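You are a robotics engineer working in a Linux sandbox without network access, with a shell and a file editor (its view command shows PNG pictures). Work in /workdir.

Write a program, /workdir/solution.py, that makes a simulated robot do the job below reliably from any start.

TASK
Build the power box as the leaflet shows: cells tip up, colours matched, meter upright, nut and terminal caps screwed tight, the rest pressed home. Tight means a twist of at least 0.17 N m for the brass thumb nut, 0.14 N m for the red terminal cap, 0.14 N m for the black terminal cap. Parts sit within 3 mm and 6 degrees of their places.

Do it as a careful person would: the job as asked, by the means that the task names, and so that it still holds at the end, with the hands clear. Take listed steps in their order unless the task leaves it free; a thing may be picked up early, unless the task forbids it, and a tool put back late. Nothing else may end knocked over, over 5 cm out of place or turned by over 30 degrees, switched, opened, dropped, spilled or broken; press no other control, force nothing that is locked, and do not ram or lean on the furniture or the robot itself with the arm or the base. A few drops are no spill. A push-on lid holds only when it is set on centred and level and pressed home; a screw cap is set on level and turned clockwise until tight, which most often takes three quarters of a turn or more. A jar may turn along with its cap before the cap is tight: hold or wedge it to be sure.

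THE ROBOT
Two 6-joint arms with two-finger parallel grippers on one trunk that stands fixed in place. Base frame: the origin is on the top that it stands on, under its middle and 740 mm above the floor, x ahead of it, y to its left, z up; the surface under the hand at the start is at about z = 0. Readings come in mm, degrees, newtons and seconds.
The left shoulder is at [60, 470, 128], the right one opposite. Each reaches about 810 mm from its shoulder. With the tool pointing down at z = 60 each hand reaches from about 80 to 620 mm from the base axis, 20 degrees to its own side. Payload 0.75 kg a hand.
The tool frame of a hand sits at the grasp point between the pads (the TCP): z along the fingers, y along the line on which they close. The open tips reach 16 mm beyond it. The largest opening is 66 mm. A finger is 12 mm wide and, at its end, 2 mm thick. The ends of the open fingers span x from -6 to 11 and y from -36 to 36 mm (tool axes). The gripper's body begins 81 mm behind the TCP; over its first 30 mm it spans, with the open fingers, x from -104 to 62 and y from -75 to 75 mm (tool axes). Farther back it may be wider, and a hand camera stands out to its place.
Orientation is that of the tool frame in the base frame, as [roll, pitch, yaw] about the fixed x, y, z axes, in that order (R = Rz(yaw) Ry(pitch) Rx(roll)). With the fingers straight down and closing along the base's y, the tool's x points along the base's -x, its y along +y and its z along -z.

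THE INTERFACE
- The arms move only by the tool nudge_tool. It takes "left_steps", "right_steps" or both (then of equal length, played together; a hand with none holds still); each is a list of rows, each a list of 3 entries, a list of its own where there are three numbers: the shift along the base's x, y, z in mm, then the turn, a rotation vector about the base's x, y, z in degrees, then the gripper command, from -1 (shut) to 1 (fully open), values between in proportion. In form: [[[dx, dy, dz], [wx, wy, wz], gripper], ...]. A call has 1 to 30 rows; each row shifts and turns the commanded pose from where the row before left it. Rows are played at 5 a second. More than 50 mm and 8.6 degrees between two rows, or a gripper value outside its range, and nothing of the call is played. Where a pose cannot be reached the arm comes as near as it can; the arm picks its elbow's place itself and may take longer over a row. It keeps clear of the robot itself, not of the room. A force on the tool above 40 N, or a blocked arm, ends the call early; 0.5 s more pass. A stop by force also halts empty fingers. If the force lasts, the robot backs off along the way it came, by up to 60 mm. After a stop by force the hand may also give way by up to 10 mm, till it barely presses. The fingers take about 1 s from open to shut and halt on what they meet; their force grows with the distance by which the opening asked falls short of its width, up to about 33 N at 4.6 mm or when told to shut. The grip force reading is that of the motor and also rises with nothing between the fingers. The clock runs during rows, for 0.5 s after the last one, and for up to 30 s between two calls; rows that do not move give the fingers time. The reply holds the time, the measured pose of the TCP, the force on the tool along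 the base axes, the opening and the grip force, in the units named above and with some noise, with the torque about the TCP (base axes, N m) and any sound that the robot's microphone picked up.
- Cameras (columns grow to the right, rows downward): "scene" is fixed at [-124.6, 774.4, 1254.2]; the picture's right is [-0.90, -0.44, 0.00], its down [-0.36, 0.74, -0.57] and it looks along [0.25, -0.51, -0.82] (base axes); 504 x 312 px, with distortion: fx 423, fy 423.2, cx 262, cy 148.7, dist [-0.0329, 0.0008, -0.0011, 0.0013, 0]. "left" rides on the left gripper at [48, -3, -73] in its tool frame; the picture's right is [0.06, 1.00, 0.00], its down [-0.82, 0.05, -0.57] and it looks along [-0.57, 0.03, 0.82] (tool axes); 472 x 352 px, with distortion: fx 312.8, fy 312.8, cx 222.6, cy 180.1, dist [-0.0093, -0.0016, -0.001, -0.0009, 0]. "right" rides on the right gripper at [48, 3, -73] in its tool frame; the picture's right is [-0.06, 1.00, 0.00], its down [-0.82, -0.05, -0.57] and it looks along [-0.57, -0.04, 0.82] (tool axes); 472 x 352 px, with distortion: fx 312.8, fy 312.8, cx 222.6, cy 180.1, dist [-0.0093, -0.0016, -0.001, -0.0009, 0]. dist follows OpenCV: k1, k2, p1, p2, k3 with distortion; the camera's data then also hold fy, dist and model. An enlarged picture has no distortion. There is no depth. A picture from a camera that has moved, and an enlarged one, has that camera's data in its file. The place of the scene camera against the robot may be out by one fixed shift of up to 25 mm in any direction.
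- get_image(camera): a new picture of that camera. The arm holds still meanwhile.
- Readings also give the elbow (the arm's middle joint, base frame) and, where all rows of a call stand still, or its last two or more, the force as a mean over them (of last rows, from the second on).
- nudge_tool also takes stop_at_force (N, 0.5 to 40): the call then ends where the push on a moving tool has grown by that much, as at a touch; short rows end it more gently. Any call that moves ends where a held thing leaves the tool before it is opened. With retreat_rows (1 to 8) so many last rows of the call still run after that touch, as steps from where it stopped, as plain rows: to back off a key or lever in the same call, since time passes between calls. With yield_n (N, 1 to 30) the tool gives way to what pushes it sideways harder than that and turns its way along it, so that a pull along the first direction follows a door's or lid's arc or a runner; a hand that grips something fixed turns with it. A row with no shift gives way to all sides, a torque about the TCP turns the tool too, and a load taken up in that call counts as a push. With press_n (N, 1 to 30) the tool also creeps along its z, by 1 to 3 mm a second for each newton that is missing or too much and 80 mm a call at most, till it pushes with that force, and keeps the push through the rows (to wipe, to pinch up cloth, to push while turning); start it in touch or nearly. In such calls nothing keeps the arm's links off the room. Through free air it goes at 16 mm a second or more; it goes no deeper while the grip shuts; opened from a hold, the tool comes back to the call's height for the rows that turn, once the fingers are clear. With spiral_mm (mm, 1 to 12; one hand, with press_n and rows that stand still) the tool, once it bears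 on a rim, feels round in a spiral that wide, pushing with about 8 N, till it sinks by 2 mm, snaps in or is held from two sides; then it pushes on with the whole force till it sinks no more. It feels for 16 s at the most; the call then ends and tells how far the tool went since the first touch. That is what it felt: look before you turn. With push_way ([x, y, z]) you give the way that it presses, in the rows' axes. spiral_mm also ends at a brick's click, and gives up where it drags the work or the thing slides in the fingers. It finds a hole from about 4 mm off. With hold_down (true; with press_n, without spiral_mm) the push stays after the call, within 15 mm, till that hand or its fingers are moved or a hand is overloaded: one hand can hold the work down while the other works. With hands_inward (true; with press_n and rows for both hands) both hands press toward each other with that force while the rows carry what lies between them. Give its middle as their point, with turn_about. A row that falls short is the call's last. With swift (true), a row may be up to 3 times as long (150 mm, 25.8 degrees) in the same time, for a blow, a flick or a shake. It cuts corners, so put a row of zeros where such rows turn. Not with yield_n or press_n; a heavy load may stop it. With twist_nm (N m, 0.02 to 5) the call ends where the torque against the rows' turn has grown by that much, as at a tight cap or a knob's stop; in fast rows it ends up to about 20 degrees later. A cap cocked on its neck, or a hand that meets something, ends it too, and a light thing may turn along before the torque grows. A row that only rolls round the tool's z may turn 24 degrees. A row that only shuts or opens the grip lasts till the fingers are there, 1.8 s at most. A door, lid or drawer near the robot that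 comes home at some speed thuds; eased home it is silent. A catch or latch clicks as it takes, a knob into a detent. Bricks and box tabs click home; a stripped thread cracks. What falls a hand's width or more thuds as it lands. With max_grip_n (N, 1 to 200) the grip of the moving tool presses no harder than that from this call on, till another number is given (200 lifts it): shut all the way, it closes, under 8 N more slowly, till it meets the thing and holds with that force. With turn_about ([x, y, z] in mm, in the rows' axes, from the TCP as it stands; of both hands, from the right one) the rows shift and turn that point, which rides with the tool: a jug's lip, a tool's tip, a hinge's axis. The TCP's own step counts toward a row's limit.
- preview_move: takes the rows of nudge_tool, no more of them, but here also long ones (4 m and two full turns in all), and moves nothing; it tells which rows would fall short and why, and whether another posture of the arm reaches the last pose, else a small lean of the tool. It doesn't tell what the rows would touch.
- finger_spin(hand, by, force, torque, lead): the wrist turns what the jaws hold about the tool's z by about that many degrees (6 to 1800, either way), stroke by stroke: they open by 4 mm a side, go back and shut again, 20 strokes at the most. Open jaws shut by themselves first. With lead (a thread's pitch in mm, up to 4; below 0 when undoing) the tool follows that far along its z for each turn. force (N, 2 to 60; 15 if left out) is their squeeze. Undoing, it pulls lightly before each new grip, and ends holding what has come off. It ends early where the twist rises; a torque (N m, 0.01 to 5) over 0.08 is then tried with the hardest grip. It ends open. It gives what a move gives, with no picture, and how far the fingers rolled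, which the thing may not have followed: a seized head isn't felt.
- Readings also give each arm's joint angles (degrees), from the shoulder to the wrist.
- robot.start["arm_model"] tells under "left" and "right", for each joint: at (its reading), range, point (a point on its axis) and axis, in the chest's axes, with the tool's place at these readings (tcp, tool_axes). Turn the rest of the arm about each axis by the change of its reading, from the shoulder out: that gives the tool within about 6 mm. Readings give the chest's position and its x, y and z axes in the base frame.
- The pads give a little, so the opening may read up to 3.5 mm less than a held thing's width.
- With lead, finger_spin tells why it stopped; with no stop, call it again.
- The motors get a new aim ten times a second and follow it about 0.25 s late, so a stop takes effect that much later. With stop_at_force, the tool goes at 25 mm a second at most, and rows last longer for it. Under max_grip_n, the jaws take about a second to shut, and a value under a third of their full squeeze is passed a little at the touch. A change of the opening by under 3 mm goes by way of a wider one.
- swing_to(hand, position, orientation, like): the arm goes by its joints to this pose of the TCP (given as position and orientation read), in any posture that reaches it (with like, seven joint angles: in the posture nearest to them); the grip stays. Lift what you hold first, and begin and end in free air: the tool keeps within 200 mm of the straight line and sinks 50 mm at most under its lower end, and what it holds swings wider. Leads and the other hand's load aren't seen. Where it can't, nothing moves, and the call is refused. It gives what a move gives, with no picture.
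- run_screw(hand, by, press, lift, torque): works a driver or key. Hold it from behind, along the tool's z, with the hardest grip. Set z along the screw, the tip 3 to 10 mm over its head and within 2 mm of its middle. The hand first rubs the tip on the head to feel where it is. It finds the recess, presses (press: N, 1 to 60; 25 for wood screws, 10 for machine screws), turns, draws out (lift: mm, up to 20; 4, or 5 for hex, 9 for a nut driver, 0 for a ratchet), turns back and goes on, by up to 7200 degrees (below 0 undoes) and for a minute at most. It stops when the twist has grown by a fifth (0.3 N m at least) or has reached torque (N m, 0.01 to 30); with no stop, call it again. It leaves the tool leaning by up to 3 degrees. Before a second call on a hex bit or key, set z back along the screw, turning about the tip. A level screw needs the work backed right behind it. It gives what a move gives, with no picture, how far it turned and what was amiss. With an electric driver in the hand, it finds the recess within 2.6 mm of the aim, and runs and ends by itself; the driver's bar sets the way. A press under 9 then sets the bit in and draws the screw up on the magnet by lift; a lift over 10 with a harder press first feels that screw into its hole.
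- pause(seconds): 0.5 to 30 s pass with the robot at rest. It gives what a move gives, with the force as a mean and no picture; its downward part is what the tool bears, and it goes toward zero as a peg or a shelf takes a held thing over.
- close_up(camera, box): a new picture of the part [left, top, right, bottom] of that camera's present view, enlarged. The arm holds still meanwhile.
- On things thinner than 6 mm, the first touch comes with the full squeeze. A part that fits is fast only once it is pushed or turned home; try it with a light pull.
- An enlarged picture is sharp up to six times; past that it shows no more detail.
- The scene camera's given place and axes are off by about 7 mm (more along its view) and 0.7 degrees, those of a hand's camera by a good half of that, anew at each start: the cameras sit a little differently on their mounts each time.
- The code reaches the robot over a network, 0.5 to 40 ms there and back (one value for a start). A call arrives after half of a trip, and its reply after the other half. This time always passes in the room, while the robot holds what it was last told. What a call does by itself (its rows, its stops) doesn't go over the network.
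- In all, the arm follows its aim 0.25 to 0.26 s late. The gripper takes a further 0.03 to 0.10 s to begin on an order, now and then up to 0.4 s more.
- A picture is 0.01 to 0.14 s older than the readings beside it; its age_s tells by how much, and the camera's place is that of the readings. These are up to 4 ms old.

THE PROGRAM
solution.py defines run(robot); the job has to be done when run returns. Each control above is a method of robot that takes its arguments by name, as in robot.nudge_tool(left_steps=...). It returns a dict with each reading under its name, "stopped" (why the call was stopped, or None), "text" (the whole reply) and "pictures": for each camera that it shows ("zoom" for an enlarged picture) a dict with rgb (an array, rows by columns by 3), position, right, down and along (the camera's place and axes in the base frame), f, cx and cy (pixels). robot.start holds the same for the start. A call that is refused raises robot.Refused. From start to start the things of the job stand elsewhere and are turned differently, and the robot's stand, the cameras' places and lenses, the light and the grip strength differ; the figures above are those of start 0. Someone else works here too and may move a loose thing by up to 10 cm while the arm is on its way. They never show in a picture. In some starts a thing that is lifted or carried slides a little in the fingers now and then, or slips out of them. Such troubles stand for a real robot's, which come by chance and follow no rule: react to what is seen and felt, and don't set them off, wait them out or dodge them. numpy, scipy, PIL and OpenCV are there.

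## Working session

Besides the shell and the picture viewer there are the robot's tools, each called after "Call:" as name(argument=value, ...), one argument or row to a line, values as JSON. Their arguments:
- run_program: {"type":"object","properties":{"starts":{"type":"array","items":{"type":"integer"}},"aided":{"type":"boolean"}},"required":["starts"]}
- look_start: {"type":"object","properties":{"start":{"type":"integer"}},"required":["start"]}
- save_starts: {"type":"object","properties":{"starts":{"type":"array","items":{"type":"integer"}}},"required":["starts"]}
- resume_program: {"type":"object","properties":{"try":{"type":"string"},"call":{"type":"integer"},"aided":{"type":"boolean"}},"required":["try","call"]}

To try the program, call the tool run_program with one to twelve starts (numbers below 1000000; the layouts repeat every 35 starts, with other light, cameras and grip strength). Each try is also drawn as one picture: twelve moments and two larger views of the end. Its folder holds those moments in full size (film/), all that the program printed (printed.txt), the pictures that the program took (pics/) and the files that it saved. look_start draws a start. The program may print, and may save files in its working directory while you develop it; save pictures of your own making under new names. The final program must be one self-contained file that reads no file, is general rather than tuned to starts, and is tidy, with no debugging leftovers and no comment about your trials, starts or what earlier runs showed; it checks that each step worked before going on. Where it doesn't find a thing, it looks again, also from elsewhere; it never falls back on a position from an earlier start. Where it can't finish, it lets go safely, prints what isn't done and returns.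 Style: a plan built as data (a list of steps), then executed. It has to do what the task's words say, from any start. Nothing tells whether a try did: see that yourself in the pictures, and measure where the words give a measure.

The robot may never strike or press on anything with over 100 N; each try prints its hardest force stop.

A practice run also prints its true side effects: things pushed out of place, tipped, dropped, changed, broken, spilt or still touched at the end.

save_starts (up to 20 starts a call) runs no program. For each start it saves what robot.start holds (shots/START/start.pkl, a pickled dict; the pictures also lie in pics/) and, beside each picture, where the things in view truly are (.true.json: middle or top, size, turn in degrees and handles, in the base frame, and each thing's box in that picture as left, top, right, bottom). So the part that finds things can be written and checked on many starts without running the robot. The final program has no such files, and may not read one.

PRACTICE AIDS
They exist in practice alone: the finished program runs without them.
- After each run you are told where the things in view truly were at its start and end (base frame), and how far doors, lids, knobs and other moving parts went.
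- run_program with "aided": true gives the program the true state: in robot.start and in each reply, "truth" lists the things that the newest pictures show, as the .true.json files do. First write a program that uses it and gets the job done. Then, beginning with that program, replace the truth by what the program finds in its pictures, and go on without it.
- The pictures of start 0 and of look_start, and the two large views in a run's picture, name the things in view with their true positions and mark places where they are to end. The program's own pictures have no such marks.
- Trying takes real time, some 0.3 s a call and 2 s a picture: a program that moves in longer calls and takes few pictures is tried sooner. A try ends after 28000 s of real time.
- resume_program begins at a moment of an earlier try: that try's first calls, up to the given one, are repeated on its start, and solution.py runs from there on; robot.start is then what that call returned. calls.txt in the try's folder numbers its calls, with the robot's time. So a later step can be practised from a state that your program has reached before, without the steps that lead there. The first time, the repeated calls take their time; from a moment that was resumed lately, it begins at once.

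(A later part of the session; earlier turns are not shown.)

```bash
cd /workdir; cat src/f_calib.py src/g_kinds.py src/h_bench.py src/i_route.py
```

```text
# ---------------------------------------------------------------- calibration of the arms from their own pictures

ERROR_SIZES = np.array([1.2, 0.8, 1.0, 4.0, 2.0, 4.0, 0.7, 0.6, 0.8, 0.15, 0.15, 0.15, 4.0, 4.0, 4.0, 0.5, 0.5, 0.5])


def whitener(information, floor):
    """The matrix that turns a miss of a pose into standard deviations, with at least the floor's uncertainty."""
    covariance = np.linalg.inv(information + 1e-6 * np.eye(6)) + np.linalg.inv(floor)
    return np.linalg.cholesky(np.linalg.inv(covariance)).T


def calibrate_mount(arm, views):
    """Finds where the camera sits from where it sees the fingers."""
    views = [view.placed(arm.given_mount, masked=False) for view in views]
    starts = [np.eye(4)] + [slid(view, Jaws, np.eye(4), 11)[0] for view in views[:3]]
    best = max((fit(views, Jaws, np.eye(4), spread(5, 0.5), reaches=(16, 10, 5, 3), start=T) for T in starts),
               key=lambda found: found.score)
    arm.errors[12:] = change_between(np.eye(4), inv(best.T), Jaws.middle)
    arm.mount_seen = arm.errors[12:].copy(), whitener(best.information, spread(0.1, 0.15))
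    LOG("mount", arm.hand, best.score, arm.errors[12:])  #DBG
    return best.score > 0.35


def calibrate_joints(arms, sightings, base):
    """Adjusts the arms' errors till all sightings agree on one base that stands level; returns its pose."""
    def misses(x):
        errors = dict(zip(arms, x[:36].reshape(2, 18)))
        T = pose(rz(x[38]), (x[36], x[37], 0))
        rows = [errors[arm] / ERROR_SIZES for arm in arms] + [(x[36:] - first[36:]) / 100]
        rows += [arm.mount_seen[1] @ (errors[arm][12:] - arm.mount_seen[0]) for arm in arms]
        for arm, q, seen, white in sightings:
            camera = arm.tool_at(q, errors[arm]) @ arm.mount(errors[arm])
            miss = white @ change_between(seen, inv(camera) @ T, BASE.middle)
            rows.append(miss / (1 + miss @ miss / 25) ** 0.25)
        return np.concatenate(rows)

    first = np.concatenate([*(arm.errors for arm in arms), base[:2, 3], [heading(base[:, 0])]])
    result = least_squares(misses, first, max_nfev=12, xtol=1e-4)
    for arm, errors in zip(arms, result.x[:36].reshape(2, 18)):
        arm.errors = errors
    DBG["calib"] = norm(result.fun[51:].reshape(-1, 6))  #DBG
    return pose(rz(result.x[38]), (*result.x[36:38], 0))


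def sight_base(view, base, rough):
    """The base's pose in the camera's frame with its certainty, or None."""
    arm = view.arm
    arm.adopt(view)
    starts = [slid(view, BASE, about(rz(turn), base[:3, 3]) @ base, 60 if rough else 8)
              for turn in ((-10, -5, 0, 5, 10) if rough else (0,))]
    start = max(starts, key=lambda found: found[1])[0]
    found = fit([view], BASE, start, spread(20, 4), reaches=(14, 10, 7, 5, 3) if rough else (7, 4, 3))
    LOG("sight", arm.hand, view.number, found.score, found.count)  #DBG
    if found.score < 0.42 or found.count < 150:
        return None
    frame = np.kron(np.eye(2), view.camera[:3, :3])
    return arm, view.q, inv(view.camera) @ found.T, whitener(frame.T @ found.information @ frame, spread(0.5, 0.1))


# ---------------------------------------------------------------- how the parts can be held and laid down

Grip = namedtuple("Grip", "axis width point cost")
Grasps = namedtuple("Grasps", "poses widths costs")

UPRIGHT, OVERTURNED, ON_FACE, ON_BACK, ON_LEFT, ON_RIGHT = np.eye(3), ry(180), ry(90), ry(-90), rx(90), rx(-90)


class Kind:
    """A sort of part. Patches of the colours in marks give it away, and it looks the same after a turn by period.
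    It may be laid down as in stands, and be found upright or as in falls, also raised to its perches."""

    def __init__(self, name, shape, marks, period=360, grips=(), stands=(UPRIGHT,), falls=(), perches=()):
        self.name, self.shape, self.marks, self.period, self.grips = name, shape, marks, period, grips
        self.stands, self.rests, self.perches = stands, [UPRIGHT, *falls], perches
        self.round = shape.prisms[0].round

    def resting(self, R, x, y, floor=0.0):
        """The pose with the part's middle over a place and its lowest point on the floor."""
        middle = R @ self.shape.middle
        return pose(R, (x - middle[0], y - middle[1], floor - (self.shape.corners @ R[2]).min()))

    def grasps(self):
        """Tool poses in the part's frame, in families whose members differ by the part's symmetry."""
        poses, widths, costs = [], [], []
        for grip in self.grips:
            first = -EZ if abs(grip.axis[2]) < 0.5 else EX
            turns = range(0, self.period, 15) if self.round else (0,)
            sides = (1,) if self.round or (self.period < 360 and abs(grip.axis[2]) < 0.5) else (1, -1)
            for turn, side, lean, (bite, extra) in itertools.product(turns, sides, (-4, 4, *range(0, 360, 9)),
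                                                                     ((5, 0), (2, 3), (-0.5, 7))):
                y, z = grip.axis * side, rot(grip.axis * lean) @ first
                poses.append(pose(rz(turn)) @ pose(np.column_stack([np.cross(y, z), y, z]), grip.point - z * (TIP - bite)))
                widths.append(grip.width)
                costs.append(grip.cost + extra)
        spins = np.array([pose(rz(a)) for a in range(0, 360, self.period)])
        return Grasps(spins @ np.array(poses)[:, None], np.array(widths), np.array(costs))


def across(axis, width, *heights, cost=0.0):
    """Grips on the part's axis at some heights, the best first."""
    return [Grip(axis, width, EZ * z, cost + rank) for rank, z in enumerate(heights)]


ROUND = 15
NEUTRAL = (BLACK, WHITE)
KINDS = {kind.name: kind for kind in (
    Kind("base", BASE, []),
    Kind("tray", TRAY, [(CARD,)]),
    Kind("hood", HOOD, [(OLIVE,)], 360, across(EX, 12, 127)),
    Kind("cell", CELL, [(GREEN, OLIVE)], ROUND, across(EY, 18, 51, 56, 60), falls=[ON_FACE]),
    Kind("plate", PLATE, [(ORANGE,)], 180, across(EY, 60, 6.5), perches=[10]),
    Kind("nut", NUT, [(YELLOW,)], ROUND, across(EY, 25, 10.5), falls=[ON_FACE, OVERTURNED]),
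    Kind("wider nut", WIDER_NUT, [(YELLOW,)], ROUND),
    *[Kind(f"{name} fuse", fuse_shape(colour), [(colour,)], 180, across(EX, 9, 23, 27) + across(EY, 29, 23, 27, cost=1),
           falls=[ON_FACE, ON_LEFT, OVERTURNED]) for name, (_, colour) in FUSE_PLACES.items()],
    Kind("relay", RELAY, [NEUTRAL], 90, across(EY, 25, 24, 29), falls=[ON_FACE, OVERTURNED]),
    Kind("charger", CHARGER, [(GREEN, OLIVE), NEUTRAL], 180,
         [Grip(EX, 16, np.array([0, y, 42]), abs(y) / 10) for y in (0, -14, 14)]
         + [Grip(EZ, 55, np.array([0, y, 27.5]), abs(y) / 10) for y in (0, -14, 14)],
         stands=(ON_FACE, ON_LEFT), falls=[ON_FACE, ON_LEFT, OVERTURNED]),
    Kind("knob", KNOB, [(ORANGE,)], ROUND, across(EY, 22, 10.5), falls=[ON_FACE]),
    Kind("outlet", OUTLET, [(BLUE,)], 180, across(EY, 36, 21), falls=[ON_FACE, OVERTURNED]),
    Kind("meter", METER, [NEUTRAL], 360, across(EY, 36, 21), falls=[ON_FACE, OVERTURNED]),
    Kind("red cap", cap_shape(RED), [(RED,)], ROUND, across(EY, 24, 10), falls=[ON_FACE]),
    Kind("black cap", cap_shape(BLACK), [NEUTRAL], ROUND, across(EY, 24, 10), falls=[ON_FACE]))}


class Thing:
    """One part. Once it is built in, its pose is relative to what carries it."""

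    def __init__(self, kind, T):
        self.kind, self.shape, self.own, self.carrier = kind, kind.shape, T, None

    @property
    def T(self):
        return self.own if self.carrier is None else self.carrier.T @ self.own

    @T.setter
    def T(self, T):
        if self.carrier is None:
            self.own = T
        else:
            self.carrier.T = T @ inv(self.own)

    @property
    def middle(self):
        return apply(self.T, self.shape.middle)


# ---------------------------------------------------------------- what stands on the table, and moving among it

ROBOT_BODY = np.concatenate([
    Shape(disc(0, 0, 104, 0, 30), disc(0, 0, 80, 30, 70), disc(-10, 0, 60, 70, 250), disc(-40, 0, 70, 250, 500)).cloud[::3],
    *[Shape(disc(x, y, 200, 0, 20), disc(x, y, 130, 20, 150)).cloud[::2] for x, y, _ in SHOULDER.values()]])
PARKED = np.array([0.0, -8.0, 85.0, 0.0, 95.0, 0.0])


class Bench:
    def __init__(self, arms):
        self.arms, self.things = arms, []
        self.clutter = np.zeros((0, 3))
        self.low, self.high = np.array([-120.0, -570.0]), np.array([700.0, 700.0])

    def named(self, name):
        return [thing for thing in self.things if thing.kind.name == name]

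    def standing(self, *without):
        return [t for t in self.things if t not in without and all(t is not arm.held for arm in self.arms)]

    def bodies(self, *without):
        return [(thing.shape, thing.T) for thing in self.standing(*without)]

    def cloud(self, *without):
        clouds = [apply(T, shape.cloud) for shape, T in self.bodies(*without)]
        return np.concatenate([ROBOT_BODY, self.clutter, *clouds]).astype(np.float32)

    def floors(self, place):
        """The heights at which a part may rest at a place, the likeliest first: the table, the tray, its holders."""
        for tray in self.named("tray"):
            edge, holder = TRAY.distance(apply(inv(tray.T), [[*place[:2], tray.T[2, 3] + z] for z in (2.5, 16)]))
            if edge < 0:
                return [5] if holder > 4 else [5, 20]
        return [0]

    def uneven(self, place):
        return any(TRAY.distance(apply(inv(tray.T), [[*place[:2], 2.5]]))[0] < 40 for tray in self.named("tray"))

    def indoors(self, points):
        """How far points keep from the walls."""
        return np.minimum(points[..., :2] - self.low, self.high - points[..., :2]).min(-1)

    def room(self, cloud, tool, opening, load=None):
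        """The least distance, up to 30 mm, between the gripper with its load (shape, hold) and the cloud."""
        lowest = lowest_point(tool, load)
        near = cloud[(cloud[:, 2] > lowest - 30) & (np.abs(cloud[:, 0] - tool[0, 3]) < 240)
                     & (np.abs(cloud[:, 1] - tool[1, 3]) < 240)]
        local = apply(inv(tool), near)
        room = gripper_distance(local, opening).min(initial=30.0)
        if load:
            local = apply(inv(load[1]), local)
            room = load[0].distance(local[norm(local - load[0].middle) < load[0].radius + 30]).min(initial=room)
        return room

    def arm_room(self, cloud, arm, q):
        elbow, wrist, _ = links(arm.hand, q)
        tool, high = arm.tool_at(q), cloud[cloud[:, 2] > wrist[2] - 75]
        along = np.clip((high - wrist) @ unit(elbow - wrist), 0, FOREARM)
        forearm = norm(high - wrist - np.outer(along, unit(elbow - wrist))).min(initial=99.0) - 45
        walls = min(self.indoors(apply(tool, BODY_CORNERS)).min(), self.indoors(elbow) - 25)
        floor = lowest_point(tool, arm.load) + 5
        return min(self.room(cloud, tool, max(arm.opening, arm.grip), arm.load), forearm, walls, floor)

    def travel(self, arm, goal, rest=0, first=()):
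        """Takes the arm to a joint position, over whatever stands in the way."""
        for other in self.arms:
            if other is not arm and not other.parked and goal is not PARKED:
                self.travel(other, PARKED)
        cloud, start = self.cloud(), first[-1] if len(first) else arm.q
        ends = [(arm.tool_at(q), self.arm_room(cloud, arm, q)) for q in (arm.q, goal)]
        choices = []
        for level in (0, 70, 100, 130, 160, 190, 230, 290):
            stations = [*first, *raised(arm, start, level), *raised(arm, goal, level)[::-1], goal]
            aims = np.vstack([arm.q, arm.timetable(stations), goal])
            slack = np.inf
            for q in np.vstack([(aims[:-2] + aims[1:-1] + aims[2:]) / 3, (aims[:-2] + aims[1:-1]) / 2]):
                tool = arm.tool_at(q)
                need = min(18, *(room - 4 + 0.3 * norm(tool[:2, 3] - T[:2, 3]) for T, room in ends))
                slack = min(slack, self.arm_room(cloud, arm, q) - need)
                if slack < -14:
                    break
            choices.append((slack, stations))
            if slack >= 0:
                break
        slack, stations = max(choices, key=lambda choice: choice[0])
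        LOG("  travel", arm.hand, goal, "level", level, "slack", slack)  #DBG
        if slack < -14:
            raise Failed(f"no free way for the {arm.hand} arm")
        arm.parked = False
        arm.follow(stations, rest=rest)
        arm.parked = goal is PARKED

    def hover(self, arm, tool, least, *without):
        """The lowest pose, at least so far over a tool pose, that is well clear of everything."""
        cloud, way = self.cloud(*without), unit(EZ - tool[2, 1] * tool[:3, 1])
        poses = [shift(*(way * height)) @ tool for height in np.arange(least, least + 130, 10)]
        poses = poses[:1] + [T for T in poses[1:] if leeway(arm.joints_for(T)) > -4]
        return max(poses, key=lambda T: min(self.room(cloud, T, max(arm.opening * bool(arm.held), arm.grip), arm.load), 10))


def lowest_point(tool, load=None):
    points = [TIP_CORNERS, BODY_CORNERS] + ([apply(load[1], load[0].corners)] if load else [])
    return (np.concatenate(points) @ tool[2, :3]).min() + tool[2, 3]


def raised(arm, q, level):
    """Joint positions that lift the tool from q till its lowest point is at a level, leaning it if need be."""
    tool, stations = arm.tool_at(q), []
    height = level - lowest_point(tool, arm.load)
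    outward = np.cross(unit((tool[:3, 3] - SHOULDER[arm.hand]) * [1, 1, 0]), EZ)
    leans = np.array([about(rot(outward * lean), tool[:3, 3]) @ tool for lean in range(0, 60, 3)])
    for up in np.linspace(0, height, int(height / 45) + 2)[1:] if height > 3 else ():
        options = arm.joints_for(shift(z=up) @ leans)
        stations += list(options[(leeway(options) > -4) & (np.abs(options - q).max(1) < 90)][:1])
    return stations


# ---------------------------------------------------------------- choosing hands, grasps and places to change grip

Leg = namedtuple("Leg", "arm pick width target release last")

LEG_COST = 25.0


class Stop:
    """A pose of a part, with the cost of each grasp of it for each arm."""

    def __init__(self, bench, thing, T, lean_cost, opening):
        self.bench, self.thing, self.T, self.opening = bench, thing, T, opening
        self.grasps, self.checked = thing.kind.grasps, set()
        up = self.grasps.poses[..., :3, :].swapaxes(-1, -2) @ T[2, :3]
        height = up[..., 3] + T[2, 3]
        tips, body = (height + (up[..., :3] @ corners.T).min(-1) for corners in (TIP_CORNERS, BODY_CORNERS))
        tips -= np.abs(up[..., 1]) * (self.grasps.widths[:, None] + opening) / 2
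        some = (np.abs(up[..., 1]) < 0.55) & (up[..., 2] < -0.42) & (tips > 0.3) & (body > 8)
        tools = T @ self.grasps.poses[some]
        lean = np.degrees(np.arccos(np.clip(-tools[:, 2, 2], -1, 1)))
        walls = bench.indoors(tools[:, None, :3, 3] + BODY_CORNERS @ tools[:, :3, :3].swapaxes(1, 2)).min(1)
        self.costs = np.full((2, *some.shape), np.inf, np.float32)
        for costs, arm in zip(self.costs, bench.arms):
            q = arm.joints_for(tools)
            left = np.minimum(leeway(q), leeway(arm.joints_for(shift(z=45) @ tools)) + 2)
            cost = (lean_cost(lean) + 30 * tools[:, 2, 1] ** 2 + np.maximum(10 - left, 0) ** 2 / 25
                    + np.maximum(35 - q[:, 4], 0) / 5 + np.abs(q[:, 5]) / 60)
            costs[some] = np.where((left > 0) & (walls > 10), cost, np.inf)
        self.best = self.costs.min(-1)

    def check(self, family, cloud):
        """Adds the cost of tight room to a family of grasps; tells whether that was still to do."""
        if family in self.checked:
            return False
        self.checked.add(family)
        opening = min(self.grasps.widths[family] + self.opening, WIDEST)
        for spin in np.flatnonzero(np.isfinite(self.costs[:, family]).any(0)):
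            room = self.bench.room(cloud, self.T @ self.grasps.poses[family, spin], opening)
            self.costs[:, family, spin] += 30 / (1 + room) if room > 0 else 30 - 25 * room if room > -3 else np.inf
        self.best[:, family] = self.costs[:, family].min(-1)
        return True

    def grasp(self, hand, family):
        return self.grasps.poses[family, self.costs[hand, family].argmin()]


def free_places(bench, thing):
    """Some well spread places on the table with room around them."""
    grid = np.stack(np.meshgrid(np.arange(100, 480, 15.0), np.arange(-400, 401, 15.0)), -1).reshape(-1, 2)
    room = cKDTree(bench.cloud(thing)[:, :2]).query(grid)[0] - norm(thing.shape.high[:2])
    wishes = [thing.middle[:2], (190, 0), *[(x, y * side) for side in (1, -1)
                                            for x, y in ((150, 90), (300, 130), (170, 220), (360, 330))]]
    best = {np.argmax(np.minimum(room, 65) - norm(grid - wish) / 4 - 1000 * (room < 15)) for wish in wishes}
    return [(grid[i], room[i]) for i in best if room[i] >= 15]


def next_leg(bench, thing, goal, square, shunned=()):
    """The first carry of the cheapest way to a goal pose; square asks for the tool to end along the part's axis."""
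    kind, cloud = thing.kind, bench.cloud(thing)

    def plain(lean):
        return lean ** 2 / 300

    def fine(lean):
        return np.where(lean < 6, 10 * np.maximum(lean - 1.5, 0), np.inf) if square else lean ** 2 / 100

    def search(stops, most):
        stops = [start, end, *stops]
        while True:
            table = np.array([stop.best for stop in stops]).reshape(len(stops), -1)
            carry = LEG_COST + np.tile(kind.grasps.costs, 2) + np.repeat([3.0 * arm.parked for arm in bench.arms],
                                                                        len(kind.grasps.costs))
            cost, routes = np.where(np.arange(len(stops)) == 0, 0.0, np.inf), [[] for _ in stops]
            for _ in range(most):
                lifted = cost[:, None] + table
                laid = lifted.min(0) + carry + table
                sources, ways = lifted.argmin(0), laid.argmin(1)
                routes = [routes[sources[way]] + [(sources[way], way, to)] if laid[to, way] < cost[to] else routes[to]
                          for to, way in enumerate(ways)]
                cost = np.minimum(cost, laid.min(1))
            route = [(stops[a], *divmod(way, len(kind.grasps.costs)), stops[b]) for a, way, b in routes[1]]
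            if not any([stop.check(family, cloud) for a, _, family, b in route for stop in (a, b)]):
                return cost[1], route

    start, end = Stop(bench, thing, thing.T, plain, 10), Stop(bench, thing, goal, fine, 3)
    for arm, tool in shunned:
        alike = np.einsum("...ij,ij", (thing.T @ kind.grasps.poses)[..., :3, :3], tool[:3, :3]) > 2.8
        start.costs[bench.arms.index(arm)] += 12 * alike
        start.best = start.costs.min(-1)
    cost, route = search([], 1)
    if cost > 2 * LEG_COST + 25:
        stops = []
        for (place, room), R in itertools.product(free_places(bench, thing), kind.stands):
            for yaw in range(0, kind.period if R is UPRIGHT else 360, 30):
                stops.append(Stop(bench, thing, kind.resting(rz(yaw) @ R, *place), lambda lean: plain(lean) + 60 / room, 12))
        cost, route = search(stops, 4)
    LOG("route", kind.name, "%.0f" % cost, [(HANDS[h], PS(a.T @ a.grasp(h, f)), PS(b.T @ b.grasp(h, f))) for a, h, f, b in route])  #DBG
    DBG["route"] = cost, route  #DBG
    if not route:
        raise Failed(f"no hand can take the {kind.name} to its place")
    _, hand, family, target = route[0]
    return Leg(bench.arms[hand], start.grasp(hand, family), kind.grasps.widths[family], target.T,
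               target.grasp(hand, family), target is end)
```

```bash
cd /workdir; cat src/j_find.py src/k_scout.py src/l_skills.py src/m_plan.py
```

```text
# ---------------------------------------------------------------- finding things in pictures

def among(*colours):
    """A table that tells of each paint whether it is one of these."""
    return np.isin(np.arange(UNSEEN + 1), [PAINTS.index(colour) for colour in colours])


def paint_credits():
    """By paint expected (last row: just outside a thing) and paint seen: the credit won and the credit at stake."""
    won, stake = np.eye(UNSEEN + 2, UNSEEN + 1), np.ones((UNSEEN + 2, UNSEEN + 1))
    for expected, seen, credit in ((GREEN, OLIVE, 0.9), (BLACK, WHITE, 0.6), (WHITE, BLACK, 0.4), (WHITE, CARD, 0.5),
                                   (RED, ORANGE, 0.3), (ORANGE, RED, 0.3), (ORANGE, YELLOW, 0.3), (YELLOW, ORANGE, 0.4),
                                   (BLUE, BLACK, 0.6), (GREEN, BLACK, 0.4), (OLIVE, BLACK, 0.4), (CARD, WOOD, 0.3),
                                   (GREEN, CARD, 0.4)):
        won[PAINTS.index(expected), PAINTS.index(seen)] = credit
    stake[:PAINTS.index(BLACK), PAINTS.index(WHITE)] = 0.3  # glints and lettering
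    stake[-1] = 0.8 * ~GROUND
    won[UNSEEN], stake[UNSEEN] = 0.5 * among(*NEUTRAL), 0.5  # bare metal
    stake[:, UNSEEN] = 0
    return won, stake


GROUND = among(WOOD, CARD)
CREDIT, STAKE = paint_credits()
Patch = namedtuple("Patch", "colours pixel area cut")
Match = namedtuple("Match", "T score share")
Find = namedtuple("Find", "score kind T")


def white_balance(views):
    """The gains that give the table top, which fills most of the views, its own colour."""
    rgb = np.concatenate([view.smooth[::5, ::5][view.hidden[::5, ::5] == 0] for view in views])
    light, hue = tone(rgb)[:, 0], tone(rgb)[:, 1:]
    wood = (hue > [0.12, 0.26]).all(1) & (light > 4)
    for width in (0.12, 0.07):
        wood = (norm(hue - np.median(hue[wood], 0)) < width) & (light > 4)
    return WOOD / np.median(rgb[wood & (light >= np.percentile(light[wood], 40))], 0)


def square(centre, half, stride=1.0):
    steps = np.arange(-half, half + 1) * stride
    return np.dstack(np.meshgrid(steps, steps)) + centre


def grown(mask, pixels):
    return cv2.dilate(mask.astype(np.uint8), cv2.getStructuringElement(cv2.MORPH_ELLIPSE, (2 * pixels + 1,) * 2)) > 0


class Chart:
    """A view sorted by paint, from which the things that are known get struck."""

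    def __init__(self, view, known=()):
        self.view, self.eye = view, view.camera[:3, 3]
        self.paints = np.where(view.hidden, UNSEEN, paint(view.smooth * view.arm.gains)).astype(np.uint8)
        self.fringe = grown(np.pad(view.hidden[1:-1, 1:-1], 1, constant_values=1), 3)
        for shape, T in known:
            self.strike(shape, T)

    def at(self, pixels):
        return cv2.remap(self.paints, pixels.astype(np.float32), None, cv2.INTER_NEAREST, borderValue=UNSEEN)

    def strike(self, shape, T):
        corners = self.view.project(apply(T, shape.corners))
        (left, top), (right, bottom) = np.clip([corners.min(0) - 9, corners.max(0) + 9], 0, self.view.size).astype(int)
        part = self.paints[top:bottom, left:right]
        if part.size:
            rays = self.view.rays(np.dstack(np.meshgrid(range(left, right, 2), range(top, bottom, 2))) + 0.5)
            depth = render([(shape, T)], self.eye, rays.reshape(-1, 3))[0].reshape(rays.shape[:2])
            covered = np.isfinite(depth) & ((self.eye[2] + depth * rays[..., 2] > 7) | (shape is not TRAY))
            covered = grown(cv2.resize(covered.astype(np.uint8), part.shape[::-1]), int(1.5 + 2 * self.view.scale(T[:3, 3])))
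            part[covered & (among(*NEUTRAL)[part] | (shape is not TRAY))] = UNSEEN

    def patches(self, colours):
        """Each patch of these colours: its middle pixel, its area in square mm, and whether the view cuts it."""
        mask = cv2.erode(among(*colours)[self.paints].astype(np.uint8), np.ones((2, 2)))
        bridge = int(1 + 3 * self.view.scale(self.view.on_level(self.view.size / 2, 20)))
        v, u = np.nonzero(mask)
        owner = cv2.connectedComponents(grown(mask, bridge).astype(np.uint8))[1][v, u] - 1
        counts = np.bincount(owner)
        middles = np.column_stack([np.bincount(owner, u), np.bincount(owner, v)]) / counts[:, None] - 0.5
        return [Patch(colours, pixel, count / self.view.scale(self.view.on_level(pixel, 20)) ** 2, cut > 0.03 * count)
                for pixel, count, cut in zip(middles, counts, np.bincount(owner, self.fringe[v, u]))]

    def match(self, shape, T, reach, patch=None):
        """Slides a body by up to reach mm to where its paints agree best, after laying its marks on a patch.
        Gives the pose, the agreement from 0 to 1, and the share of the body that is in view."""
        view, middle = self.view, apply(T, shape.middle)
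        scale, centre = view.scale(middle), view.project(middle)
        stride = max(1.0, shape.radius * scale / 17)
        half, slack = int(1.2 * shape.radius * scale / stride) + 3, int(reach * scale / stride) + 1
        if not np.all(np.abs(centre - view.size / 2) < view.size / 2 + half * stride / 2):
            return Match(T, 0.0, 0.0)
        grid = square(centre, half, stride)
        depth, colour, _ = render([(shape, T)], self.eye, view.rays(grid.reshape(-1, 2)))
        inside, expected = np.isfinite(depth).reshape(grid.shape[:2]), paint(colour).reshape(grid.shape[:2])
        expected[grown(inside, 3) & ~grown(inside, 1)] = UNSEEN + 1
        marked = among(*patch.colours)[np.minimum(expected, UNSEEN)] if patch else inside
        if not marked.any():
            return Match(T, 0.0, 0.0)
        centre = centre + patch.pixel - grid[marked].mean(0) if patch else centre
        counted = expected != UNSEEN
        seen = np.lib.stride_tricks.sliding_window_view(self.at(square(centre, half + slack, stride)), inside.shape)
        pairs = expected[counted].astype(np.intp) * (UNSEEN + 1) + seen[:, :, counted]
        scores = CREDIT.take(pairs).sum(-1) / (STAKE.take(pairs).sum(-1) + 0.1 * inside.sum())
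        row, column = np.unravel_index(scores.argmax(), scores.shape)
        place = view.on_level(centre + (np.array([column, row]) - slack) * stride, middle[2])
        return Match(shift(*(place - middle)) @ T, 1.1 * scores.max(), np.mean(seen[row, column][inside] != UNSEEN))


def guesses(chart, kind, patch, floors):
    """The poses of a part whose paints best explain a patch, each with what speaks against it beforehand."""
    matches = []
    for (rank, R), floor in itertools.product(enumerate(kind.rests), floors):
        place = chart.view.on_level(patch.pixel, apply(kind.resting(R, 0, 0, floor), kind.shape.middle)[2])
        doubt = 0.03 * rank + 0.02 * floors.index(floor)
        for yaw in range(0, kind.period if abs(R[2, 2]) > 0.5 else 360, 10 if kind.shape.radius > 45 else 15):
            match = chart.match(kind.shape, kind.resting(rz(yaw) @ R, *place[:2], floor), kind.shape.radius / 5, patch)
            matches.append(((rank, floor, yaw // 60), (match.score - 2 * doubt, doubt, kind, match.T)))
    best = dict(sorted(matches, key=lambda entry: entry[1][0]))
    return sorted(best.values(), key=lambda guess: -guess[0])[:6]


def identify(bench, chart, kinds, patch):
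    """The part and pose whose paints and edges best explain a patch; None if there is none."""
    place, finds, others = chart.view.on_level(patch.pixel, 20), [], bench.bodies()
    options = sorted((guess for kind in kinds for guess in guesses(chart, kind, patch, [*kind.perches, *bench.floors(place)])),
                     key=lambda guess: -guess[0])
    prior = spread((8, 8, 3), (5, 5, 12)) if bench.uneven(place) else spread((8, 8, 1), (1.5, 1.5, 12))
    for score, doubt, kind, T in options[:10]:
        if score > max(0.35, options[0][0] - 0.25):
            found = fit([chart.view], kind.shape, T, prior, others, reaches=(10, 6, 3), pitch=5)
            paints = chart.match(kind.shape, found.T, 0)
            finds.append(Find((0.4 * paints.score + 0.6 * found.score) * min(1, 0.35 + 0.8 * paints.share) - doubt, kind, found.T))
            DBG.setdefault("alt", []).append((kind.name, found.T, paints.score, found.score, paints.share))  #DBG
    return max(finds, key=lambda find: find.score, default=None)


def leads(chart, kinds):
    """The patches that lie on the table and could be parts of these kinds, each with the kinds that suit it."""
    found = []
    for colours in sorted({colours for kind in kinds for colours in kind.marks}, key=lambda colours: colours == NEUTRAL):
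        for patch in chart.patches(colours):
            place = chart.view.on_level(patch.pixel, 20)
            suited = [kind for kind in kinds if colours in kind.marks and 0.06 < patch.area / kind.shape.radius ** 2 < 3.5
                      and (patch.area > 6000 if kind.shape.radius > 100 else not patch.cut)]
            around = chart.at(square(patch.pixel, 6, (20 + patch.area ** 0.5) * chart.view.scale(place) / 6))
            if suited and GROUND[around].sum() > 0.25 * np.sum(around != UNSEEN) and norm(TABLE - place).min() < 150:
                found.append((patch, suited))
    return found


def clash(a, b):
    """Whether two finds claim the same place."""
    return any(p.kind.shape.distance(apply(inv(p.T) @ q.T, q.kind.shape.middle[None]))[0] < 4 for p, q in ((a, b), (b, a)))


def spot_base(chart):
    """The base, told by its row of red, blue and yellow sockets; None where it does not show."""
    reds, blues, yellows = ([chart.view.on_level(patch.pixel, 34) for patch in chart.patches([colour]) if 60 < patch.area < 1800]
                            for colour in (RED, BLUE, YELLOW))
    matches = [chart.match(BASE, pose(rz(heading(yellow - red) + turn), blue) @ shift(-27, 27, -34), 10)
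               for red, blue, yellow in itertools.product(reds, blues, yellows)
               if 28 < norm(yellow - red) < 58 and norm((red + yellow) / 2 - blue) < 10 for turn in range(-20, 21, 5)]
    best = max((m for m in matches if m.score > 0.6 and m.share > 0.4), key=lambda m: m.score, default=None)
    return best and best.T


# ---------------------------------------------------------------- looking around

TABLE = np.array([(x, y, 15.0) for x in range(20, 631, 30) for y in range(-740, 561, 30)
                  if 130 < min(math.hypot(x - s[0], y - s[1]) for s in SHOULDER.values()) < 690 and math.hypot(x, y) > 70])


class Scout:
    def __init__(self, bench):
        self.bench, self.arms = bench, bench.arms
        self.outlooks = {arm: self.list_outlooks(arm) for arm in self.arms}

    @staticmethod
    def list_outlooks(arm):
        """Joint positions to look from, the camera's place at each, and which cells of the table it sees well."""
        points = itertools.product((120, 240, 360, 480), arm.side * np.arange(0, 661, 110), [0])
        q, cameras = map(np.concatenate, zip(*(arm.gazes(np.array(p), (400, 480), (-15, 5, 20)) for p in points)))
        lens, sees = copy.copy(arm.lens), []
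        lens.hidden = grown(lens.hidden, 22)
        for lens.camera in cameras:
            rays = TABLE - lens.camera[:3, 3]
            sees.append(lens.shows(lens.project(TABLE), 25) & (unit(rays)[:, 2] < -0.74) & (TABLE[:, 1] * arm.side > -200))
        return q, cameras[:, :3, 3], np.array(sees)

    def tour(self, cells, stations):
        """Takes the cameras around till the cells have been in view, keeping off the stations that were used before.
        Yields a picture from each place."""
        wanted, least = cells.astype(float), 0.015 * cells.sum()
        while True:
            choices = []
            for arm in self.arms:
                q, eyes, sees = self.outlooks[arm]
                gain = sees @ wanted * np.all([norm(eyes - eye) > 50 for eye in stations], 0)
                worth = gain / (300 + 250 * arm.parked + np.abs(q - arm.q).max(1))
                choices.append((worth.max(), gain[worth.argmax()], arm, worth.argmax()))
            _, gain, arm, best = max(choices, key=lambda choice: choice[0])
            if gain <= least:
                return
            q, eye, sees = (column[best] for column in self.outlooks[arm])
            stations.append(eye)
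            if self.visit(arm, q):
                wanted[sees] = 0
                yield arm.look()

    def visit(self, arm, q, opening=WIDEST):
        arm.grip = opening
        try:
            self.bench.travel(arm, q, rest=1)
        except Failed:
            return False
        return True

    def calibrate(self):
        """Finds the base and calibrates both arms on it."""
        stations, base = [], None
        for view in itertools.chain(*(self.tour(norm(TABLE - [330, 0, 0]) < reach, stations) for reach in (220, 400, 900))):
            view.arm.gains = white_balance([view])
            base = spot_base(Chart(view))
            if base is not None:
                break
        else:
            raise Failed("the base was not found")
        close = []
        for arm in sorted(self.arms, key=lambda arm: arm.parked):
            options = arm.gazes(base[:3, 3] + 20 * EZ, (330, 420, 520), (10, 25, 40, 55))[0]
            options, chosen, whole = options[np.abs(options[:, 5]) < 120], [arm.q], []
            for _ in range(5):
                chosen.append(options[np.argmax(np.min([norm((options - q) * [2, 2, 1, 1, 1, 0.6]) for q in chosen], 0))])
            for q, opening in zip(sorted(chosen[1:], key=lambda q: -q[5] * arm.q[5]), (WIDEST, 30, WIDEST, WIDEST, WIDEST)):
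                if not self.visit(arm, q, opening):
                    continue
                if opening < WIDEST:
                    whole.append(arm.look())
                    arm.open(WIDEST)
                whole.append(arm.look())
                arm.gains = white_balance(whole)
                spotted = spot_base(Chart(whole[-1]))
                base = base if spotted is None else spotted
                close.append((arm.look(base[:3, 3] + 30 * EZ, 240), base))
            calibrate_mount(arm, whole)
        base = calibrate_joints(self.arms, [s for s in (sight_base(view, T, True) for view, T in close) if s], base)
        base = calibrate_joints(self.arms, [s for s in (sight_base(view, base, False) for view, _ in close) if s], base)
        LOG("calib", DBG["calib"], PS(base))  #DBG
        self.bench.things = [Thing(KINDS["base"], base)]


# ---------------------------------------------------------------- skills

class Builder:
    def __init__(self, robot):
        self.robot = robot
        self.arms = [Arm(robot, hand) for hand in HANDS]
        self.bench = Bench(self.arms)

    def locate(self, arm, thing, reach):
        view = arm.look(thing.middle, 2 * thing.shape.radius + 2 * reach)
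        others = self.bench.bodies(thing)
        start = slid(view, thing.shape, thing.T, reach, others)[0]
        found = fit([view], thing.shape, thing.T, spread((15, 15, 2), (0.6, 0.6, 10)), others, start=start, reaches=(12, 7, 4))
        LOG("  locate", thing.kind.name, "view", view.number, found.score, PS(found.T), "was", PS(thing.T))  #DBG
        if found.score < 0.2:
            raise Failed(f"the {thing.kind.name} is not where it was")
        DBG.setdefault("fits", []).append((view.number, thing.kind.name, found.T))  #DBG
        thing.T = found.T

    def pick(self, thing, leg):
        arm, bench = leg.arm, self.bench
        arm.grip = min(leg.width + 12, WIDEST)
        bench.travel(arm, arm.joints_for(bench.hover(arm, thing.T @ leg.pick, 40)), rest=1)
        self.locate(arm, thing, 14)
        goal = thing.T @ leg.pick
        arm.follow(arm.line(shift(z=arm.tool[2, 3] - goal[2, 3] - 8) @ goal))
        arm.follow(arm.line(shift(z=1) @ goal), pace=0.3)
        arm.settle(goal, 0.9, 1.5, 1.2, (0, 0, 10))
        self.locate(arm, thing, 2)
        arm.open(0)
        LOG("  gripped", arm.opening, "of", leg.width)  #DBG
        if not -4.5 < arm.opening - leg.width < 2:
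            arm.open(leg.width + 12)
            raise Failed(f"missed the {thing.kind.name}")
        arm.held, arm.hold = thing, inv(arm.tool) @ thing.T

    def gauge(self, arm):
        thing = arm.held
        view = arm.look(apply(arm.tool @ arm.hold, thing.shape.middle), 2 * thing.shape.radius + 6)
        guess = arm.tool @ arm.hold
        found = fit([view], thing.shape, guess, spread((1, 1, .5), (.5, .7, 2), arm.tool), self.bench.bodies(), reaches=(14, 8, 4))
        hold = inv(arm.tool) @ found.T
        LOG("  gauge view", view.number, found.score, found.count, change_between(arm.hold, hold, np.zeros(3)), PS(hold))  #DBG
        DBG.setdefault("fits", []).append((view.number, thing.kind.name, found.T))  #DBG
        arm.hold = hold

    def sight(self, arm, carrier, point):
        view = arm.look()
        others = self.bench.bodies(carrier) + ([(arm.held.shape, arm.tool @ arm.hold)] if arm.held else [])
        found = fit([view], carrier.shape, carrier.T, spread((3, 3, 1), (0.3, 0.3, 1.5)), others, reaches=(10, 5, 3))
        LOG("  sight view", view.number, found.score, found.count, change_between(carrier.T, found.T, point), PS(found.T))  #DBG
        DBG.setdefault("fits", []).append((view.number, carrier.kind.name, found.T))  #DBG
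        if found.score > 0.3:
            carrier.T = found.T

    def put(self, thing, leg):
        arm, bench = leg.arm, self.bench
        bench.travel(arm, arm.joints_for(bench.hover(arm, leg.target @ inv(arm.hold), 25)), 1, arm.line(shift(z=25) @ arm.tool))
        self.gauge(arm)
        goal, point = leg.target @ inv(arm.hold), apply(arm.hold, thing.shape.middle)
        arm.follow(arm.line(shift(z=5) @ goal), pace=0.3)
        arm.settle(goal, 5, 2, 0.6, point, sinking=True)
        self.sink(arm, arm.tool[2, 3] - goal[2, 3] + 2)
        thing.T = arm.tool @ arm.hold
        LOG("  put", PS(thing.T), PS(leg.target))  #DBG
        arm.open(min(leg.width + 12, WIDEST))
        arm.held = None
        arm.follow(arm.line(shift(z=40) @ arm.tool), pace=0.4)

    def sink(self, arm, distance):
        rate = arm.miss(arm.q, arm.tool, np.zeros(3))[1][2, 1]
        way = np.eye(6)[1] * (LAG[1] * np.sign(distance) - distance / rate)
        count = int(abs(distance) / 5) + 2
        return arm.send([arm.q + way * (i + 1) / count for i in range(count)])

    def seat(self, thing, step, leg):
        arm, bench = leg.arm, self.bench
        carrier, place = bench.named(step.onto)[0], np.array(step.place)

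        def tool(height):
            return carrier.T @ shift(*(place + EZ * height)) @ inv(arm.hold)

        def where():
            return inv(carrier.T @ shift(*place)) @ arm.tool @ arm.hold

        bench.travel(arm, arm.joints_for(bench.hover(arm, tool(step.depth), 25)), 1, arm.line(shift(z=25) @ arm.tool))
        self.gauge(arm)
        self.sight(arm, carrier, place)
        arm.follow(arm.line(tool(where()[2, 3] - 4)))
        arm.follow(arm.line(tool(step.depth + 4)), pace=0.3)
        self.sight(arm, carrier, place)
        point = arm.hold[:3, 3]
        for attempt in range(3):
            arm.settle(tool(step.depth), 0.6, 1, 1.2, point, sinking=True, tries=5)
            LOG("  over", PS(where()))
            self.sink(arm, where()[2, 3] - step.depth + 3)
            LOG("  sunk", PS(where()))
            arm.push(5, point)
            LOG("  SUNK", attempt, step.depth - where()[2, 3], PS(where()))
            if step.depth - where()[2, 3] > 2.5:
                break
            TRUTH(arm, thing, carrier, place)
            arm.send([arm.q])
            arm.send(rest=10, press_n=8, spiral_mm=4, push_way=[0, 0, -1])
            LOG("  spiralled", PS(where()))
            arm.aim = arm.q.copy()
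            if step.depth - where()[2, 3] > 2.5 or step.twist or attempt == 2:
                break
            arm.follow(arm.line(tool(step.depth + 6)), pace=0.3)
            self.gauge(arm)
            self.sight(arm, carrier, place)
        TRUTH(arm, thing, carrier, place)
        if step.twist:
            arm.push(4, point, tool(where()[2, 3] - 2))
            LOG("  SUNK more", PS(where()))
            arm.push(2, point)
            for _ in range(3):
                arm.call("finger_spin", hand=arm.hand, by=900, force=25, torque=step.twist * 1.5, lead=1.0)
                LOG("  spun", PS(where()))
                TRUTH(arm, thing, carrier, place)
                if arm.reply["stopped"]:
                    break
            arm.aim = arm.q.copy()
        else:
            for force in (3, 6, 10, 14, 18, 22):
                if not arm.push(force, point, tool(max(0, where()[2, 3] - 7)) if where()[2, 3] > 3 else None):
                    break
                LOG("  pushed", force, PS(where()))
                if step.part == "cell" and where()[2, 3] < 3: break
                if force == 10: TRUTH(arm, thing, carrier, place)
            arm.send([arm.q])
        arm.open(leg.width + 4)
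        arm.held = None
        thing.own, thing.carrier = shift(*place), carrier
        arm.follow(arm.line(shift(z=45) @ arm.tool), pace=0.3)
        self.sight(arm, carrier, place)
        TRUTH(arm, thing, carrier, place)

    def fetch(self, step):
        bench = self.bench
        goal = bench.named(step.onto)[0].T @ shift(*step.place)
        thing = min((t for t in bench.named(step.part) if t.carrier is None), key=lambda t: norm(t.middle - goal[:3, 3]))
        for _ in range(4):
            leg = next_leg(bench, thing, goal, bool(step.twist))
            self.pick(thing, leg)
            leg.arm.hold = leg.arm.hold @ leg.pick @ inv(leg.release)
            if leg.last:
                return self.seat(thing, step, leg)
            self.put(thing, leg)


# ---------------------------------------------------------------- the plan

Step = namedtuple("Step", "part onto place depth twist")

PLAN = [
    *[Step("cell", "base", (x, y, 20), 17.5, None) for x, y in CELL_PLACES],
    Step("plate", "base", (-51, 0, 85), 21, None),
    Step("nut", "base", (-51, 0, 93), 13, 0.17),
    *[Step(f"{name} fuse", "base", (x, -27, 20), 12, None) for name, (x, _) in FUSE_PLACES.items()],
    *[Step("relay", "base", (x, 26, 21), 11, None) for x in (11, 44)],
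    Step("charger", "base", (80, 0, 20), 12, None),
    Step("hood", "base", (0, 0, 12), 8, None),
    Step("knob", "hood", (36, 0, 104), 12, None),
    Step("outlet", "hood", (74, -28, 89), 15, None),
    Step("meter", "hood", (74, 28, 89), 15, None),
    Step("red cap", "hood", (-70, -30, 107), 12, 0.14),
    Step("black cap", "hood", (-70, 30, 107), 12, 0.14),
]
```

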